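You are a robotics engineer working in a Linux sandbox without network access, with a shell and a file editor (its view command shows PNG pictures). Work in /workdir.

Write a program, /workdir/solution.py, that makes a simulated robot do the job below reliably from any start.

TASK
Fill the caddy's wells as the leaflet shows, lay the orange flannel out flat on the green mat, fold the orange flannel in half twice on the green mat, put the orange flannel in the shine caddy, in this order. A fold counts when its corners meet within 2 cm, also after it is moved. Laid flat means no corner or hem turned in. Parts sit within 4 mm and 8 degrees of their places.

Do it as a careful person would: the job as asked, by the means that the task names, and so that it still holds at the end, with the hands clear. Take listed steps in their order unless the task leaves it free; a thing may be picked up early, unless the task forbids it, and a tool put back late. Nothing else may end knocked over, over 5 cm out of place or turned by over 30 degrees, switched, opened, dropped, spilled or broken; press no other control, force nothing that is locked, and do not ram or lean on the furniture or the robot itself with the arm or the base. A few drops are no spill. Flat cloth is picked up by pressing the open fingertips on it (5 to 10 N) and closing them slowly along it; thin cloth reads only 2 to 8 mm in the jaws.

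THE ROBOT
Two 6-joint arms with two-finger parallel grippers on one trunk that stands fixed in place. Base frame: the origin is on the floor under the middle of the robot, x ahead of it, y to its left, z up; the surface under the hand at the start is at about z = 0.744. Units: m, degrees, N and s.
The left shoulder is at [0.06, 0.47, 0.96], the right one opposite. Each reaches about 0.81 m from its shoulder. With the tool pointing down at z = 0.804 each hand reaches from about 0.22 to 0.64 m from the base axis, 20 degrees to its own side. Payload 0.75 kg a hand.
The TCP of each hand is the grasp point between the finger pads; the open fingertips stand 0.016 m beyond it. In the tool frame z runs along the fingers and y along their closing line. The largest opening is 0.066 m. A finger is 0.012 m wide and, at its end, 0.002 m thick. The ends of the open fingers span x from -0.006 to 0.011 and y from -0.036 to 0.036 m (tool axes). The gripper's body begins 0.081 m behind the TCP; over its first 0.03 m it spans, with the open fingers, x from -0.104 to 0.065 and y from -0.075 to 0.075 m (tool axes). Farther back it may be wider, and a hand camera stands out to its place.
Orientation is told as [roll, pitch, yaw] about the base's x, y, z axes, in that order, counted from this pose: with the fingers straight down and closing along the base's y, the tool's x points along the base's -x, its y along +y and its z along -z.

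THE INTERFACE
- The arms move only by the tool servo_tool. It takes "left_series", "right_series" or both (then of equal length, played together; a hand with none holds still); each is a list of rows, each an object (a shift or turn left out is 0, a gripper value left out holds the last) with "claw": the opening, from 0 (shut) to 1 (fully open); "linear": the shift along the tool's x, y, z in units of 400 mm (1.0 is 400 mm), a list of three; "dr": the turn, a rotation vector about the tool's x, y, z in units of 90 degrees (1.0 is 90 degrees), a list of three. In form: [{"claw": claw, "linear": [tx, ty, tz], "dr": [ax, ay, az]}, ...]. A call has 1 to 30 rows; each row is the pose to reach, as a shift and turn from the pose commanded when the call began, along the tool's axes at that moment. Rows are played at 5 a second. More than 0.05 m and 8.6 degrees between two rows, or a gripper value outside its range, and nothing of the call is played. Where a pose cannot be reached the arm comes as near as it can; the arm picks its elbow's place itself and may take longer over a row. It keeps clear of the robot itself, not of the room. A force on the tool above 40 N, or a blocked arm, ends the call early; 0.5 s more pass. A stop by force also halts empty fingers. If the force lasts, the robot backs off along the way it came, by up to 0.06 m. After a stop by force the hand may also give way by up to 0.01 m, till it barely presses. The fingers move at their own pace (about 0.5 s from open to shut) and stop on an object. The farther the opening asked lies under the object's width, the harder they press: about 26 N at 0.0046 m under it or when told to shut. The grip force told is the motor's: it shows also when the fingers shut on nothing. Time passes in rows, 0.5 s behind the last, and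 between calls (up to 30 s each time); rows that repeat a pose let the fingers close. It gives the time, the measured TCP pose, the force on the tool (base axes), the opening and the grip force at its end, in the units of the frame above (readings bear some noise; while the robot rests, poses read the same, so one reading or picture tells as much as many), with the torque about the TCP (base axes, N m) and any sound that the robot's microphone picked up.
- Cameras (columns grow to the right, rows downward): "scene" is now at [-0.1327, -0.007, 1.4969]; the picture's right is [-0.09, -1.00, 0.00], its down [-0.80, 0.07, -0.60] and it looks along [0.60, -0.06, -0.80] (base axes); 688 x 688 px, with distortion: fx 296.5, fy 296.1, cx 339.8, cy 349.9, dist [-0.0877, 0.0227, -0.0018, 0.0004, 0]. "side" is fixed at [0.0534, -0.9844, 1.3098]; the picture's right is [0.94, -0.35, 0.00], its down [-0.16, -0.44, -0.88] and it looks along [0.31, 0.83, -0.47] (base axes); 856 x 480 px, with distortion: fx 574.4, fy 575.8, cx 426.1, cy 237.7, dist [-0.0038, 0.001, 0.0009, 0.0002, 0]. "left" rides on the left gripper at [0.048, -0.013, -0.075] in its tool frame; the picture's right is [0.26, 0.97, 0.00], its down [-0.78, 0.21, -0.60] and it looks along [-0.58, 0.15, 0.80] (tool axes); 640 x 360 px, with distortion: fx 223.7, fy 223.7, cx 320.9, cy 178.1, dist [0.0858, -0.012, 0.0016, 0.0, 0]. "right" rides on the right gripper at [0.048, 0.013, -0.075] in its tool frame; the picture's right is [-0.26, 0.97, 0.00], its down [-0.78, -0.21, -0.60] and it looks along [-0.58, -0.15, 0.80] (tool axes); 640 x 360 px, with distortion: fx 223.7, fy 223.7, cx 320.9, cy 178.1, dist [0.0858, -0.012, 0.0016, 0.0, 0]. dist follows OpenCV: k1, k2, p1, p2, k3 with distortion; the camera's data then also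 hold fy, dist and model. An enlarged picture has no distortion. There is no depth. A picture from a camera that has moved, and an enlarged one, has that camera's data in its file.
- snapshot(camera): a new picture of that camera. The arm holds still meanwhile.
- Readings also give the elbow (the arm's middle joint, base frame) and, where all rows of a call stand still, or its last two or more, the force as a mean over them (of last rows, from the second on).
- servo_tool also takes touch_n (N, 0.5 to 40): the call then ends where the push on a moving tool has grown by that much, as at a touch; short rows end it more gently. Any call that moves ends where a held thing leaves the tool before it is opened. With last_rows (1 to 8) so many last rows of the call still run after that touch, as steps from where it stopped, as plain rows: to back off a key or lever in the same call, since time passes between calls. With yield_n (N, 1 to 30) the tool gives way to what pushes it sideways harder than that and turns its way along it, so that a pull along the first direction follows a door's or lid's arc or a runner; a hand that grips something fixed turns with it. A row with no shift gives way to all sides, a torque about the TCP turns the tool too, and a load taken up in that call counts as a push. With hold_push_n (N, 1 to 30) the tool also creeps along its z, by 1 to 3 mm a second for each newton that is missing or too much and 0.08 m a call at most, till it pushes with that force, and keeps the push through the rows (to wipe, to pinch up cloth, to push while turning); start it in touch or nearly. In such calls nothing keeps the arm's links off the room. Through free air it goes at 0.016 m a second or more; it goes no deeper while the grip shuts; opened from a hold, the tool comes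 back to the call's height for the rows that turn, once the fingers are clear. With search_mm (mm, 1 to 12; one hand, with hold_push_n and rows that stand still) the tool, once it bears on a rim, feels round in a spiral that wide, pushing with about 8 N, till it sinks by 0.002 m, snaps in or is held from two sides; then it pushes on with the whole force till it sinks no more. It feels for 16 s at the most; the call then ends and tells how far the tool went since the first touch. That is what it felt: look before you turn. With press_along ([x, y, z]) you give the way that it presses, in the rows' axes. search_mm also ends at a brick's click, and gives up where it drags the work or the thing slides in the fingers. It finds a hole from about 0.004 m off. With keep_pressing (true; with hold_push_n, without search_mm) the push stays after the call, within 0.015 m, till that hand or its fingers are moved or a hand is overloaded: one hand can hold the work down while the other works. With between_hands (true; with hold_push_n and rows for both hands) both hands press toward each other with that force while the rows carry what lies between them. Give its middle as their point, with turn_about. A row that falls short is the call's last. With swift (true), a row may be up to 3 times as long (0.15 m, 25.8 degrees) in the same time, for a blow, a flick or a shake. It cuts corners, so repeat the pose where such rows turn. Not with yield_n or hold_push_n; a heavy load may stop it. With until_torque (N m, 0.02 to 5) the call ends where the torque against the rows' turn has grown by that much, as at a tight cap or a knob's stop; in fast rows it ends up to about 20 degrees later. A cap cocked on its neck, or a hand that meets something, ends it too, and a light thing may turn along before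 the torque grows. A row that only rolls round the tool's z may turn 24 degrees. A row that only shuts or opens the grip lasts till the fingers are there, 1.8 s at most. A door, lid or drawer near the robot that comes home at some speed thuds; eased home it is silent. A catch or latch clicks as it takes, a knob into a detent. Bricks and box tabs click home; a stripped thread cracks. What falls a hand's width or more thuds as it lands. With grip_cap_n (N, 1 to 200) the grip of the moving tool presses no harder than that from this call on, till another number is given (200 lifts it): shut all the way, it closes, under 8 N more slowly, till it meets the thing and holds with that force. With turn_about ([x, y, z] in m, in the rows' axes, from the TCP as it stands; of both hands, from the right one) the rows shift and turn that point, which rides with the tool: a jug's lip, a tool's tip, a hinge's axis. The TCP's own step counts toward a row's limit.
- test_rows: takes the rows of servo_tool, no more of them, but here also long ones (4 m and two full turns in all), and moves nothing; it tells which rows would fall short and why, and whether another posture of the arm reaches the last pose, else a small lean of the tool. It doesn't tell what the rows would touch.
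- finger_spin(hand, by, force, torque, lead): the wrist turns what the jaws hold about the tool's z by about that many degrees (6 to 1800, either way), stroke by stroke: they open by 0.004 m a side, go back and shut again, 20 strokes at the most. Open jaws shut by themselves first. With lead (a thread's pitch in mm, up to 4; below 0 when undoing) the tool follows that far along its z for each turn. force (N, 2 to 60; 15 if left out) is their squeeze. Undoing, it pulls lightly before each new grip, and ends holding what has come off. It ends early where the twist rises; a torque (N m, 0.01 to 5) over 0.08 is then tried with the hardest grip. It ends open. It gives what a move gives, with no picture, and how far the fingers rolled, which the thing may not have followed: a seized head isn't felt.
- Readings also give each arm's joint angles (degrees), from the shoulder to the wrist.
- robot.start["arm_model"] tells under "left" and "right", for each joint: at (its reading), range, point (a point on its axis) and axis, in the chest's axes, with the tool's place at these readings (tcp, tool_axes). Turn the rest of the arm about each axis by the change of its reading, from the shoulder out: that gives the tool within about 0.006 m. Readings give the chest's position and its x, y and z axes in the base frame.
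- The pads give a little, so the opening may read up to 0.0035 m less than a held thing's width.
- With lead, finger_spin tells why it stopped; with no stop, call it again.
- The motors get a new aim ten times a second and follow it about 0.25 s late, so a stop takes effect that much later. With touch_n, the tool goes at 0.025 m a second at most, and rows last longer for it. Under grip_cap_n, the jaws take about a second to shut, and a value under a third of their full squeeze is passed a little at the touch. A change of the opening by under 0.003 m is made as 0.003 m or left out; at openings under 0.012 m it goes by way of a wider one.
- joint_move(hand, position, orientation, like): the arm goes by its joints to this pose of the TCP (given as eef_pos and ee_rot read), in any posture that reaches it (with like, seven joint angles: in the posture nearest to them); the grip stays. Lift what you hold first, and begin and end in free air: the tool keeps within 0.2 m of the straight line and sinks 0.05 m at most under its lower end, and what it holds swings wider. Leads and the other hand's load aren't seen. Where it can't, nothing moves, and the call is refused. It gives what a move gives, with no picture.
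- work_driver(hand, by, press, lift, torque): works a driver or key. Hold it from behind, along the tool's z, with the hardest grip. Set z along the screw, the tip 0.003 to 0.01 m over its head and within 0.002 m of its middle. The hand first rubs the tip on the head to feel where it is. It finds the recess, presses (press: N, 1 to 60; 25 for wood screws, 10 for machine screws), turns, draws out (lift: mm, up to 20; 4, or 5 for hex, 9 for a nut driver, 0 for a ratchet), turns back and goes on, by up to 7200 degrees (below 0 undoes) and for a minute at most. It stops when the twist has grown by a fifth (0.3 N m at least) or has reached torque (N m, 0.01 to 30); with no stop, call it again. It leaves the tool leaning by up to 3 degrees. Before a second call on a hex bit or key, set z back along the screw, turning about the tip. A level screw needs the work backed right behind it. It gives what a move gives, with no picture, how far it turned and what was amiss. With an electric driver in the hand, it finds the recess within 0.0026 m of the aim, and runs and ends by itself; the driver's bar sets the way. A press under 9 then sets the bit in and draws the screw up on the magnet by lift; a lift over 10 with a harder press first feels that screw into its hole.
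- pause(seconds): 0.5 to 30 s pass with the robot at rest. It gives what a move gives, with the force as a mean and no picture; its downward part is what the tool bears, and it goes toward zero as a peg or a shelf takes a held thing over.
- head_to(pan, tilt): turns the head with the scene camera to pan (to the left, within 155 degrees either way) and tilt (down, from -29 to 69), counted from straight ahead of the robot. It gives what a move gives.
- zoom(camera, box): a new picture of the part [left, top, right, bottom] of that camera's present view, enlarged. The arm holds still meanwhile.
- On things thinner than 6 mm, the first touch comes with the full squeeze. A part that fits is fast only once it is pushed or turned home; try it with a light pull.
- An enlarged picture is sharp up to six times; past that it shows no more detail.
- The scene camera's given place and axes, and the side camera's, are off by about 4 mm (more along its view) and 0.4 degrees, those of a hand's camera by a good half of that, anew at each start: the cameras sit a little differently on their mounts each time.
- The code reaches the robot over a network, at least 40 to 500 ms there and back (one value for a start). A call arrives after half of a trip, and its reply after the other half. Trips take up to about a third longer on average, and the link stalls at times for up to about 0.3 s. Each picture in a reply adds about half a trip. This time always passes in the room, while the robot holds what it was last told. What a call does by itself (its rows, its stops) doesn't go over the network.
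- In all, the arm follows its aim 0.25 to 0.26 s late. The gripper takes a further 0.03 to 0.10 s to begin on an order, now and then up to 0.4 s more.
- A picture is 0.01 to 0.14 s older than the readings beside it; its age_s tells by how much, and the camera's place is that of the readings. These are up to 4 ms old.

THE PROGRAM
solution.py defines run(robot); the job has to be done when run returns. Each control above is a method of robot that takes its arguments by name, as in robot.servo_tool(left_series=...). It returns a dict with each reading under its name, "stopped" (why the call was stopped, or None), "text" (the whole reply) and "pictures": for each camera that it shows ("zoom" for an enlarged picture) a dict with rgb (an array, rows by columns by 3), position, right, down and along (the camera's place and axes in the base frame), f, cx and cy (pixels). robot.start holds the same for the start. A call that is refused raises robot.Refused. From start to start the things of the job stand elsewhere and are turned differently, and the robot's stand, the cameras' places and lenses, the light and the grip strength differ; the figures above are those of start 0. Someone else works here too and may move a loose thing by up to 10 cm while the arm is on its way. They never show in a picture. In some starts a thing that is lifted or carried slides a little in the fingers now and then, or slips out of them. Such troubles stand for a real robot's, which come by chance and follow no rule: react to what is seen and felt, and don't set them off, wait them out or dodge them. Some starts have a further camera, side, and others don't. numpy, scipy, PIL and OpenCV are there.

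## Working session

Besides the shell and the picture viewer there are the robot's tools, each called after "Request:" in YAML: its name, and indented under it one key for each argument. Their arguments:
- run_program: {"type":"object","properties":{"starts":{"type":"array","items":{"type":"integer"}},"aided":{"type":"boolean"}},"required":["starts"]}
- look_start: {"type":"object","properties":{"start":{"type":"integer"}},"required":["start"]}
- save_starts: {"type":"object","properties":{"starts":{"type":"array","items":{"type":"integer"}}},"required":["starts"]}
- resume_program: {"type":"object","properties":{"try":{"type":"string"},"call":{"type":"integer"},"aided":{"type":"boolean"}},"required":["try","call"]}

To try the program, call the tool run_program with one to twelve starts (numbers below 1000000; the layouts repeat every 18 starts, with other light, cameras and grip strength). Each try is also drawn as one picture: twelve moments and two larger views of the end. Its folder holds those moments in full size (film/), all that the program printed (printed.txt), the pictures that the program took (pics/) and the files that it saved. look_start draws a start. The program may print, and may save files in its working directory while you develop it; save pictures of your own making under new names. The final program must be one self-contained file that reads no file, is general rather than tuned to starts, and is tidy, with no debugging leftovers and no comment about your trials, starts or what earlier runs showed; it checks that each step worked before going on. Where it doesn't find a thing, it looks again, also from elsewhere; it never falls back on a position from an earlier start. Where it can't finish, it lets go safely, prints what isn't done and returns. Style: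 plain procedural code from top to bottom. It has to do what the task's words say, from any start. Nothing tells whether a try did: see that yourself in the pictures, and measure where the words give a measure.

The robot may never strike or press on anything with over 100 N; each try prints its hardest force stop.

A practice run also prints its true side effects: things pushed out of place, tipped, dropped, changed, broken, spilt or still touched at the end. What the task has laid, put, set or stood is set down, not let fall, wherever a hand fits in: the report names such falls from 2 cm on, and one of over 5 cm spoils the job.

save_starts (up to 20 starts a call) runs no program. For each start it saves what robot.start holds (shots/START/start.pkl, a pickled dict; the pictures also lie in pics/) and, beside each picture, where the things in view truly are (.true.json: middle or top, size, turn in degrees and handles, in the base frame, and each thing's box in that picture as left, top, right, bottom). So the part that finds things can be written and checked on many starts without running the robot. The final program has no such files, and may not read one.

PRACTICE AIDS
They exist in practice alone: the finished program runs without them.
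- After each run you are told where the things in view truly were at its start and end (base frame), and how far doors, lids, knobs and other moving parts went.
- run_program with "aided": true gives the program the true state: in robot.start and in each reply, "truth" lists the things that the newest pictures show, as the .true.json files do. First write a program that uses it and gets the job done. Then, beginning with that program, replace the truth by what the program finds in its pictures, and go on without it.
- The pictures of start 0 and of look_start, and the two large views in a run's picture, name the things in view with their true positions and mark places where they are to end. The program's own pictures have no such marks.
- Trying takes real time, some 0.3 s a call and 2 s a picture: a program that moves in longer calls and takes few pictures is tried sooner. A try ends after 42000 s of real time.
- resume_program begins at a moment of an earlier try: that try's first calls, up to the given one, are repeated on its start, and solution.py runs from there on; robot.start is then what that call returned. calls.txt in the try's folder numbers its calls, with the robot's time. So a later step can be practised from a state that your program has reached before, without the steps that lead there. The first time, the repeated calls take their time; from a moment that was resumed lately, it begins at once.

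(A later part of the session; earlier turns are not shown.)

```bash
cd /workdir && ls && ls dev && wc -l dev/[1-9][0-9]_*.py && cat dev/build.sh && cat dev/e40.py
```

```text
__pycache__
dev
pics
runs
shots
solution.py
start0
10_core.py
20_survey.py
25_hands.py
30_parts.py
35_flannel.py
40_cloth.py
45_hems.py
50_flatten.py
60_fold.py
70_stow.py
80_job.py
__pycache__
_cache.py
_dbl12.py
_flat12.py
_laid12.py
_quart12.py
_slid12.py
_state.py
_v.py
base0.py
both.sh
build.sh
cache.py
calls.py
cl.sh
corners.py
crops.py
dbg.py
dry.py
e1.py
e10.py
e11.py
e12.py
e13.py
e14.py
e15.py
e16.py
e17.py
e18.py
e19.py
e2.py
e20.py
e21.py
e22.py
e23.py
e24.py
e25.py
e26.py
e27.py
e28.py
e29.py
e3.py
e30.py
e31.py
e32.py
e33.py
e34.py
e35.py
e4.py
e40.py
e41.py
e5.py
e6.py
e7.py
e8.py
e9.py
ex.py
fl.sh
fl2.sh
last.sh
lg.sh
load.py
mont.py
obs1.pkl
old_cloth.py
old_flannel.py
old_flatten.py
old_flatten2.py
old_flatten3.py
old_flatten4.py
old_fold.py
old_fold2.py
old_fold3.py
old_fold4.py
old_fold5.py
old_fold6.py
old_fold7.py
old_fold8.py
old_fold9.py
old_hems.py
old_parts.py
old_parts2.py
old_parts3.py
peeks.py
resume.py
seq.py
sh.sh
shape.py
sim.py
t1.py
t10.py
t11.py
t12.py
t13.py
t14.py
t15.py
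t16.py
t17.py
t18.py
t19.py
t2.py
t20.py
t21.py
t22.py
t23.py
t24.py
t25.py
t26.py
t27.py
t28.py
t29.py
t3.py
t30.py
t31.py
t32.py
t33.py
t34.py
t4.py
t40.py
t41.py
t42.py
t43.py
t44.py
t45.py
t46.py
t5.py
t50.py
t51.py
t52.py
t53.py
t54.py
t55.py
t56.py
t57.py
t58.py
t59.py
t6.py
t60.py
t61.py
t7.py
t8.py
t9.py
tips.py
util.py
   459 dev/10_core.py
   368 dev/20_survey.py
   122 dev/25_hands.py
   498 dev/30_parts.py
   184 dev/35_flannel.py
   137 dev/40_cloth.py
   128 dev/45_hems.py
   148 dev/50_flatten.py
    81 dev/60_fold.py
    92 dev/70_stow.py
    34 dev/80_job.py
  2251 total
#!/bin/bash
# build.sh exp.py -> dev build with logging; build.sh -> final
cd /workdir
if [ -n "$1" ]; then cat dev/[1-8][0-9]_*.py dev/dbg.py "$@" > solution.py; else cat dev/[1-9][0-9]_*.py > solution.py; fi
python3 -m py_compile solution.py && wc -l solution.py; date

@guarded
def run(robot):
    prepare(robot)
    fill_wells()
    mark("filled")
    PEEK.update(["hang"])
    STYLE["inset"] = 28 * (round(state["lens"]["f"] * 10) % 2); log("VARIANT", STYLE["inset"])
    undone = []
    fold_and_put_away(undone)
    log("PAIRS", pairs(cloth("end")))
```

```bash
cd /workdir && cat dev/35_flannel.py dev/40_cloth.py dev/45_hems.py
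```

```text
# ---------------------------------------------------------------- seeing the flannel

FLANNEL = 0.27  # the length of its sides
FIRST_STRIPE = 0.064  # how far from each hem a red stripe runs
SPREAD = 0.014  # a hem that shows less amiss than this has nothing turned in
CLOTH_Z = 0.745
CELL = 0.001


def tints_at(view, points):
    """The warmth and redness seen at points. The flannel's warmth is about 1.3 where it faces the camera, less on folds."""
    red, green, blue = np.moveaxis(sample(log_colours(view, 0.6), project(view, points)), -1, 0)
    warmth = np.where(red > 0, red - blue - state["bench"][0] + state["bench"][2], 0)
    return warmth, red - green - 0.39 * warmth


def map_flannel(view, low, high, cell=CELL):
    """Maps of the flannel from above, or None."""
    grid = level_grid(low, high, cell, CLOTH_Z)
    warmth, redness = tints_at(view, grid)
    over_caddy = np.all(np.abs(to_frame(state["caddy"], grid)[..., :2] - [0.008, -0.008]) < CADDY_HALF + 0.012 + cell, -1)
    cores = patches(opened(warmth > 0.9, 3), 0.0004 / cell ** 2)
    near = cv2.distanceTransform(np.uint8(~np.any(cores, 0)), cv2.DIST_L2, 3) * cell < 0.012 if cores else False
    found = patches(near & (warmth > np.where(over_caddy, 0.9, 0.4)), 0.008 / cell ** 2)
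    if not found:
        return None
    return {"grid": grid, "warmth": warmth, "stripes": redness - np.median(redness[found[0]]), "mask": filled(found[0])}


def outline_of(flannel):
    """The outline as evenly spaced points, anticlockwise from above."""
    rows = max(cv2.findContours(flannel["mask"].astype(np.uint8), cv2.RETR_EXTERNAL, cv2.CHAIN_APPROX_NONE)[0], key=len)
    points = gaussian_filter1d(flannel["grid"][rows[:, 0, 1], rows[:, 0, 0]], 0.8, axis=0, mode="wrap")
    if cv2.contourArea(points[:, :2].astype(np.float32), True) < 0:
        points = points[::-1]
    points = np.r_[points, points[:1]]
    run = np.r_[0, np.cumsum(np.linalg.norm(np.diff(points, axis=0), axis=1))]
    return np.stack([np.interp(np.arange(0, run[-1], CELL), run, points[:, k]) for k in range(3)], -1)


def mapped(flannel, name, points):
    """Values of one of the flannel's maps at points."""
    cells = (np.asarray(points) - flannel["grid"][0, 0])[..., 1::-1] / CELL
    return sample(flannel[name].astype(np.float32), cells)


def stripe_depths(flannel, start, end):
    """How far to the left of a line a stripe runs along it, near its start, its middle and its end."""
    depths = np.arange(0.018, 0.095, CELL)
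    lines = start + np.linspace(0.04, 0.96, 60)[:, None, None] * (end - start) + depths[:, None] * np.cross(UP, unit(end - start))
    redness = np.median(mapped(flannel, "stripes", lines).reshape(3, 20, -1), 1)
    return depths[gaussian_filter1d(redness, 1.5, axis=1).argmax(1)]


def dent_depths(flannel, start, end):
    """How far to the left of a line the flannel begins, at a hundred places along it."""
    depths = np.arange(-0.02, 0.08, CELL)
    lines = np.linspace(start, end, 100)[:, None] + depths[:, None] * np.cross(UP, unit(end - start))
    return depths[((mapped(flannel, "mask", lines) > 0.5) | (depths == depths[-1])).argmax(1)]


def courses(outline, blur):
    """The bearing of the outline at each of its points, smoothed over so many of them."""
    tangents = gaussian_filter1d(outline, blur, axis=0, order=1, mode="wrap")
    return np.arctan2(tangents[:, 1], tangents[:, 0])


def stripe_contrast(flannel, starts, bearings, reaches):
    """How clearly a stripe runs along each ray from starts, up to 1."""
    ways = np.stack([np.cos(bearings), np.sin(bearings), 0 * bearings], -1)[..., None, None, :]
    points = starts[..., None, None, :] + reaches[:, None, None] * ways + np.c_[[-0.007, 0.0, 0.007]] * np.cross(UP, ways)
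    redness = np.where(mapped(flannel, "mask", points) > 0.99, mapped(flannel, "stripes", points), np.nan)
    return np.nan_to_num(np.clip(redness[..., 1] - redness[..., ::2].max(-1), -0.05, 0.2)).mean(-1) / 0.2


def hem_signs(flannel):
    """For each point of the outline: how clearly a stripe meets it squarely, and how much it looks like a thin edge."""
    outline, course = flannel["outline"], courses(flannel["outline"], 12)
    slants = np.radians(np.arange(-60, 61, 7.5))
    contrast = stripe_contrast(flannel, outline[:, None], course[:, None] + math.pi / 2 + slants, np.arange(0.004, 0.032, 0.002))
    best = contrast.max(1)
    crossing = (best == maximum_filter1d(best, 31, mode="wrap")) * np.clip(3 * best - 0.5, 0, 1) * np.exp(
        -(slants[contrast.argmax(1)] / 0.6) ** 4)
    inward = np.stack([-np.sin(course), np.cos(course), 0 * course], -1)
    beside = stripe_contrast(flannel, outline[:, None] + np.c_[np.arange(0.052, 0.071, 0.002)] * inward[:, None],
                             np.repeat(course[:, None], 10, 1), np.arange(-0.012, 0.013, 0.003)).max(1)
    return crossing, np.clip(2 * beside, 0, 1), mapped(flannel, "warmth", outline + 0.003 * inward) - np.percentile(flannel["warmth"][flannel["mask"]], 60)


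def find_hems(flannel):
    """Stretches of the outline, each from its left end to its right one, the likeliest hems first.

    Three stripes cross a hem squarely, and a fourth runs beside it."""
    outline, fine = flannel["outline"], courses(flannel["outline"], 4)
    bends = np.abs(wrapped(np.roll(fine, -10) - np.roll(fine, 10)))
    kinks = (bends > 0.85) & (bends == maximum_filter1d(bends, 15, mode="wrap"))
    crossing, beside, rim = hem_signs(flannel)
    runs = []
    for middle in {*np.flatnonzero(crossing > 0.1), *range(0, len(outline), 40)}:
        halves, stripes = [], 0.6 * crossing[middle]
        for way in (-1, 1):
            half = (middle + way * np.arange(170)) % len(outline)
            stripe = 55 + np.argmax(crossing[half[55:100]])
            crossed = crossing[half[stripe]] * (np.abs(wrapped(fine[half[:stripe - 8]] - fine[middle])).max() < 1.2)
            first, last = (stripe + 10, stripe + 60) if crossed > 0.1 else (0, 135)
            halves.append(half[:first + np.argmax(np.r_[kinks[half[first:last]], True]) + 1])
            stripes += crossed
        run = np.r_[halves[0][:0:-1], halves[1]]
        chord = outline[run[-1]] - outline[run[0]]
        length = np.linalg.norm(chord)
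        if length > 0.13:
            runs.append(((0.3 + stripes) * (1 + beside[run].mean()) * math.exp(2 * min(np.median(rim[run]), -0.1))
                         * length ** 3 / (CELL * len(run)) ** 2 * (1.5 - unit(chord)[1]), run))
    hems = []
    for _, run in sorted(runs, key=lambda run: -run[0]):
        if not any(run[len(run) // 2] in hem for hem in hems):
            hems.append(run)
    state["scores"] = [[s for s, r in runs if r is hem][0] for hem in hems]
    return [outline[hem] for hem in hems]


def near_hem(flannel, yaw):
    """The left and right corner of the edge that faces the robot, and by how much it differs from a spread hem."""
    outline = outline_of(flannel)
    depth = outline @ heading(yaw)
    edge = outline[(depth < depth.min() + 0.06) & (np.abs(wrapped(courses(outline, 4) - yaw + math.pi / 2)) < 0.9)]
    dx, dy, x, y = cv2.fitLine(edge[:, :2].astype(np.float32) / CELL, cv2.DIST_HUBER, 0, 0.01, 0.01).ravel()
    frame = (x * CELL, y * CELL, yaw + wrapped(math.atan2(dy, dx) + math.pi / 2 - yaw, math.pi))
    local = to_frame(frame, flannel["grid"][flannel["mask"]])
    ends = np.percentile(local[local[:, 0] < 0.04, 1], (99.8, 0.2))
    left, right = from_frame(frame, [[0.0, end, CLOTH_Z] for end in ends])
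    gaps = np.linalg.norm(outline - np.array([left, right])[:, None], axis=2).min(1)
    state["why"] = np.round(1000 * np.array([*gaps, np.abs(dent_depths(flannel, left, right)[6:-6]).max(), *(stripe_depths(flannel, left, right) - FIRST_STRIPE), ends[0] - ends[1]]))
    return left, right, max(*gaps, np.abs(dent_depths(flannel, left, right)[6:-6]).max(), 0.7 * abs(ends[0] - ends[1] - FLANNEL),
                            np.abs(stripe_depths(flannel, left, right) - FIRST_STRIPE).max())


def fit_box(outline):
    """The corners where the four straight sides of an outline meet: far left, near left, near right, far right."""
    yaw = wrapped(math.radians(cv2.minAreaRect(outline[:, :2].astype(np.float32))[2]), math.pi / 2)
    local = to_frame((0, 0, yaw), outline)
    low, high = local.min(0), local.max(0)
    sides = []
    for axis, bound in ((0, high), (1, high), (0, low), (1, low)):
        share = (local[:, 1 - axis] - low[1 - axis]) / (high - low)[1 - axis]
        side = outline[(np.abs(local[:, axis] - bound[axis]) < 0.4 * (high - low)[axis]) & (np.abs(share - 0.5) < 0.36)]
        if len(side) < 10:
            return from_frame((0, 0, yaw), [[high[0], high[1], CLOTH_Z], [low[0], high[1], CLOTH_Z],
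                                            [low[0], low[1], CLOTH_Z], [high[0], low[1], CLOTH_Z]])
        dx, dy, x, y = cv2.fitLine(side[:, :2].astype(np.float32) / CELL, cv2.DIST_HUBER, 0, 0.01, 0.01).ravel()
        sides.append(np.cross([x * CELL, y * CELL, 1.0], [dx, dy, 0.0]))
    meets = np.cross(sides, np.roll(sides, -1, 0))
    return np.c_[meets[:, :2] / meets[:, 2:], [CLOTH_Z] * 4]


def describe(flannel):
    flannel["outline"] = outline_of(flannel)
    flannel["middle"] = flannel["grid"][flannel["mask"]].mean(0)
    flannel["area"] = flannel["mask"].sum() * CELL ** 2
    flannel["box"] = box = fit_box(flannel["outline"])
    flannel["sides"] = np.linalg.norm(box - np.roll(box, 1, 0), axis=1)
    flannel["gaps"] = np.linalg.norm(flannel["outline"] - box[:, None], axis=2).min(1)
    flannel["dents"] = np.array([dent_depths(flannel, box[k], box[(k + 1) % 4]) for k in range(4)])
    flannel["tucks"] = FIRST_STRIPE - np.array([stripe_depths(flannel, box[k], box[(k + 1) % 4]) for k in range(4)])
    flannel["frame"] = np.r_[box.mean(0)[:2], bearing(box[0] + box[3] - box[1] - box[2])]
    return flannel


def look_at_flannel():
    """Finds the flannel in a wide view and maps it from an enlarged one. The hands must be out of the way."""
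    for attempt in range(3):
        view = scene_view()
        state["bench"] = bench_seen(view)
        rough = map_flannel(view, BENCH_LOW, BENCH_HIGH, 0.003)
        if rough is not None:
            points = rough["grid"][rough["mask"]]
            low, high = points.min(0) - 0.025, points.max(0) + 0.025
            flannel = map_flannel(scene_zoom(corners_of(np.r_[(low + high)[:2] / 2, 0], (high - low) / 2, CLOTH_Z)),
                                  low, high)
            if flannel is not None:
                return describe(flannel)
    raise Trouble("the flannel was not found")


# ---------------------------------------------------------------- handling cloth


def pressing(hand, point, facing, pitch=0, tilt=np.zeros(3)):
    """A free pose with both fingertips on the surface at a point, pitched about as asked, or None."""
    for lean in sorted(range(-44, 45, 2), key=lambda lean: abs(lean - pitch)):
        heel = 0.0035 + 0.003 * abs(math.sin(math.radians(lean)))
        pose = leaning(hand, surface_at(point) + heel * UP, facing, heading(facing), [lean], tilt)
        if pose is not None:
            return pose
    return None


def thickness(hand):
    """What the shut jaws hold, with what their squeeze takes away."""
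    return opening(hand) + 0.000022 * state["readings"][hand + "_finger_force"]


def holding(hands):
    return all(opening(hand) > 0.001 for hand in hands)


def bear_down(hands, push):
    """Has the motors press the fingertips straight down with a force, where they stand."""
    aims = {}
    for hand in hands:
        q, first = readings_for(hand, *state["goal"][hand]), state["aim"][hand]
        state["push"][hand], state["going"][hand] = push, np.array([0.0, push > 0, 0.0, 0.0, 0.0, 0.0])
        aims[hand] = [blend(hand, first, motor_aim(hand, q, state["going"][hand]), share, False) for share in (0.25, 0.5, 0.75, 1.0)]
    play(aims)


def slide_jaws(shifts, width):
    """Brings the pressing jaws slowly to a width, while each hand moves by its shift. Near their end they shut at once."""
    first, starts, push = max(opening(hand) for hand in shifts), goals(shifts), max(state["push"].values())
    for _ in range(4):
        now = max(opening(hand) for hand in shifts)
        widths = np.linspace(now, width, math.ceil(abs(width - now) / 0.0045 + 1e-6) + 1)[1:]
        widths = np.repeat(np.r_[widths[:-1][widths[:-1] > 0.012], width], 2)
        shares = (np.convolve(np.r_[now, widths], [0.5, 0.5], "valid") - first) / (width - first)
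        if not follow({hand: [shifted(starts[hand], shift * share) for share in shares] for hand, shift in shifts.items()},
                      widths=widths)["stopped"]:
            break
        for hand, shift in shifts.items():
            state["goal"][hand] = shifted(starts[hand], shift * (opening(hand) - first) / (width - first))
        bear_down(shifts, push)
    set_jaws({hand: width for hand in shifts})


def rise(hands, shift):
    """Lifts the hands off the surface that they pressed on."""
    bear_down(hands, 0.0)
    go(goals(hands), shift, step=0.012)


def press(poses, push):
    """Sets the fingertips down exactly, from just above, and presses."""
    go(poses, 0.004 * UP, step=0.007)
    settle(poses, 0.0008, 3)
    go(poses, step=0.004)
    bear_down(poses, push)


def pinch(poses, shifts, width, push=8.0, doubled=(), lift=0.02 * UP):
    """From above their poses, presses the open fingertips on the cloth, closes them along it and lifts a little.

    Each hand moves by its shift as the jaws gather the cloth. One that stays empty tries again, more firmly."""
    empty = poses
    for more in (0.0, 3.0):
        go(empty, 0.025 * UP, step=0.02, jaws=width)
        press(empty, push + more)
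        peek(empty, "push")
        slide_jaws({hand: shifts[hand] for hand in empty}, 0.0)
        peek(empty, "shut")
        rise(empty, lift)
        peek(empty, "up")
        empty = {hand: pose for hand, pose in empty.items() if thickness(hand) < (0.0035 if hand in doubled else 0.0017)}
        if not empty:
            return True
    return False


def let_go(hands):
    """Opens the jaws over the cloth and lifts them clear of it."""
    set_jaws({hand: 0.04 for hand in hands}, 4)
    go(goals(hands), 0.06 * UP, step=0.02)


def pat(hand, point, facing):
    """Presses the cloth down at a point with shut fingertips."""
    pose = pressing(hand, point, facing)
    if pose is not None:
        approach({hand: pose}, 0.1)
        go({hand: pose}, 0.04 * UP, step=0.02, jaws=0.0)
        settle([hand], 0.001, 2)
        go({hand: pose}, 0.003 * UP, step=0.006)
        bear_down([hand], 10.0)
        rise([hand], 0.08 * UP)


def drag(starts, ends):
    """Presses the shut fingertips of both hands on the cloth at two points and slides it. False if they can't reach."""
    for hands, facing in itertools.product((HANDS, HANDS[::-1]), np.radians([70, 55, 40, 25, 10])):
        first, last = ({hand: pressing(hand, point, -SIDE[hand] * facing, 10) for hand, point in zip(hands, points)}
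                       for points in (starts, ends))
        if None not in [*first.values(), *last.values()] and apart(first) and apart(last):
            approach(first)
            go(first, 0.02 * UP, step=0.02, jaws=0.0)
            press(first, 5.0)
            go(last, step=0.008)
            rise(HANDS, 0.06 * UP)
            return True
    return False


def slide_flannel(flannel, place):
    """Draws the open flannel to a place by the two corners that lead. False if the hands can't do that."""
    corners = corners_of((0.0, 0.0, 0.0), (0.105, 0.105), CLOTH_Z)
    lead = corners[np.argsort(corners @ to_frame(flannel["frame"], np.r_[place[:2], 0.0]))[2:]]
    lead = lead[np.argsort(-lead[:, 1])]
    return drag(from_frame(flannel["frame"], lead), from_frame(place, lead))


def side_by_side(middle, across, span, turns, pitch=0):
    """Poses of both hands, span apart on a line with a bearing, each turned from it by its own angle."""
    for least in range(0, 50, 6):
        poses = {hand: carrying(hand, middle + SIDE[hand] * span / 2 * heading(across), across + turns[hand],
                                pitch * heading(across + turns[hand]), least) for hand in HANDS}
        if apart(poses):
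            break
    return poses


def follow_all(poses, step):
    follow({hand: [pair[hand] for pair in poses] for hand in poses[0]}, step=step)


# ---------------------------------------------------------------- holding the flannel by a hem

HEM = 0.03  # how much of a hem is gathered into the jaws
HEM_WIDTH = 0.04
SIDE_GAP = 0.018  # how far from its ends both hands pinch a hem
HANGING = 0.24  # how far the flannel hangs down from them
FACE_TO_FACE = {"left": math.pi, "right": 0.0}
FORWARD, BACKWARD = 1, -1
# Reach and rise of the hands as the free hem meets the mat. It has to brush the mat first, or it tucks under.
BRUSH = ((-0.087, 0.042), (-0.087, 0.022), (-0.04, 0.009), (0.008, -0.004), (0.053, -0.036), (0.097, -0.077), (0.14, -0.108))


def line_of(left, right):
    """The middle, bearing and length of the line from a point on the right to one on the left."""
    return (left + right) / 2, bearing(left - right), np.linalg.norm((left - right)[:2])


def hem_spot(hem, index):
    """A point of a hem, and the way that the hem runs there."""
    near = hem[max(index - 14, 0):index + 15]
    return near.mean(0), level(near[-1] - near[0])


def hem_grip(hand, point, along, pitch):
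    """A pose with the open jaws astride a hem, or None."""
    inside = point + (HEM - HEM_WIDTH / 2) * np.cross(UP, along)
    if np.all(np.abs(to_frame(state["caddy"], inside)[:2]) < CADDY_HALF + 0.025):
        return None
    return pressing(hand, inside, bearing(SIDE[hand] * along), pitch)


def hem_grips(spots):
    """Poses of both hands at two spots of a hem, or None if they have no room there."""
    for pitch in (14, 22, 30):
        poses = {hand: hem_grip(hand, *spots[hand], pitch) for hand in HANDS}
        if None not in poses.values() and apart(poses):
            return poses
    return None


def pinch_hem(poses):
    """Gathers a hem against the fingers that stand on the cloth. False, with the hands clear, if one stays empty."""
    approach({hand: shifted(pose, -0.015 * heading(attitude(pose[1])[0])) for hand, pose in poses.items()})
    inward = {hand: heading(attitude(pose[1])[0] + SIDE[hand] * math.pi / 2) for hand, pose in poses.items()}
    if pinch(poses, {hand: (HEM_WIDTH / 2 + 0.001) * inward[hand] for hand in poses}, HEM_WIDTH, 8.0):
        log("HEM", ["%.4f" % thickness(hand) for hand in poses]); cloth("pinched")
        return True
    let_go(poses)
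    return False


def hem_hold(point, across, span):
    """Poses of the hands that face each other over a hem, with a point midway between them."""
    return side_by_side(point, across, span, FACE_TO_FACE, 14)


def far_limit():
    """How far from the robot the flannel may hang, within reach and clear of the leaflet."""
    return min(state["mat"][0] + MAT_HALF - 0.005, 0.65)


def brush_path(place, way, length=HANGING):
    """The points that the hands pass, between stand and leaflet, as they land a hem this far below them at a place."""
    points = from_frame(place, [[way * reach, 0.0, MAT_Z + length + rise] for reach, rise in BRUSH])
    lacking = np.clip(points[:, 0], PLATFORM_X + 0.025, far_limit()) - points[:, 0]
    points[:, 0] += np.r_[lacking[:3], lacking[2] * np.array([0.6, 0.4, 0.2, 0.0])]
    return points


def lift_by_hem(poses, span, start, yaw):
    """Both hands pinch a hem, peel the flannel off and carry it to a point, this far apart. False if they missed."""
    if not pinch_hem(poses):
        return False
    middle, across, _ = line_of(held_point("left"), held_point("right"))
    peeled = at_height(middle + 0.08 * heading(across - math.pi / 2), start[2])
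    follow_all([hem_hold(at_height(peeled, MAT_Z + 0.18), across, span)]
               + [hem_hold(peeled + share * (start - peeled), across + share * wrapped(yaw + math.pi / 2 - across), span)
                  for share in np.linspace(0, 1, 5)], 0.025)
    return holding(HANDS)


def land_hem(points, yaw, span):
    """Takes the hands, with the flannel hanging from them, slowly to the first two points and briskly along the rest."""
    path = [hem_hold(point, yaw + math.pi / 2, span) for point in points]
    follow_all(path[:2], 0.025)
    peek(HANDS, "hang")
    follow_all(path[2:], 0.06)


def land_forward(place, span, lowerings):
    """Lands the free hem at a place, with the hands beyond it. Gives its line once it lies spread there, else None."""
    region = corners_of(np.r_[from_frame(place, [0.03, 0, 0])[:2], place[2]], (0.1, FLANNEL / 2 + 0.05), CLOTH_Z)
    for count, lower in enumerate(lowerings):
        path = brush_path(place, FORWARD, HANGING - lower)
        if count:
            go(hem_hold(from_frame(place, [0.09, 0.0, path[0][2]]), place[2] + math.pi / 2, span))
        land_hem([*path, from_frame(place, [0.18, 0.0, MAT_Z + 0.108])], place[2], span)
        flannel = map_flannel(scene_zoom(region), region.min(0), region.max(0))
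        VIEWS[-1][1]["tag"] = "look free"; cloth("free")
        if flannel is None or not holding(HANDS):
            break
        left, right, flaw = near_hem(flannel, place[2])
        log("FREE", np.ravel([to_frame(place, c)[:2] for c in (left, right)]), "flaw %.3f" % flaw)
        if flaw < SPREAD:
            return line_of(left, right)[:2]
    return None


def lay_hem(middle, across, span):
    """Brings the hem in the hands down toward the robot, to a line, and lets it spring open there."""
    def over(short, height):
        return hem_hold(at_height(middle + short * heading(across - math.pi / 2), MAT_Z + height), across, span)

    follow_all([over(0.1, 0.07), over(0.065, 0.042), over(0.038, 0.028), over(0.018, 0.018)], 0.014)
    settle(HANDS, 0.001, 2)
    go(over(0.018 - HEM_WIDTH / 2, 0.018), step=0.004, jaws=HEM_WIDTH)
    go(over(0.018 - HEM_WIDTH / 2, 0.06), step=0.02)


def near_hold(flannel):
    """Poses of both hands at the ends of the near hem, or None if they have no room there, and their distance."""
    left, right, _ = near_hem(flannel, state["mat"][2])
    along, dents = level(right - left), dent_depths(flannel, left, right)
    ends = [end + SIDE[hand] * SIDE_GAP * along + np.median(dent) * np.cross(UP, along)
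            for hand, end, dent in zip(HANDS, (left, right), (dents[4:10], dents[-10:-4]))]
    return hem_grips({hand: (end, level(ends[1] - ends[0])) for hand, end in zip(HANDS, ends)}), line_of(*ends)[2]
```

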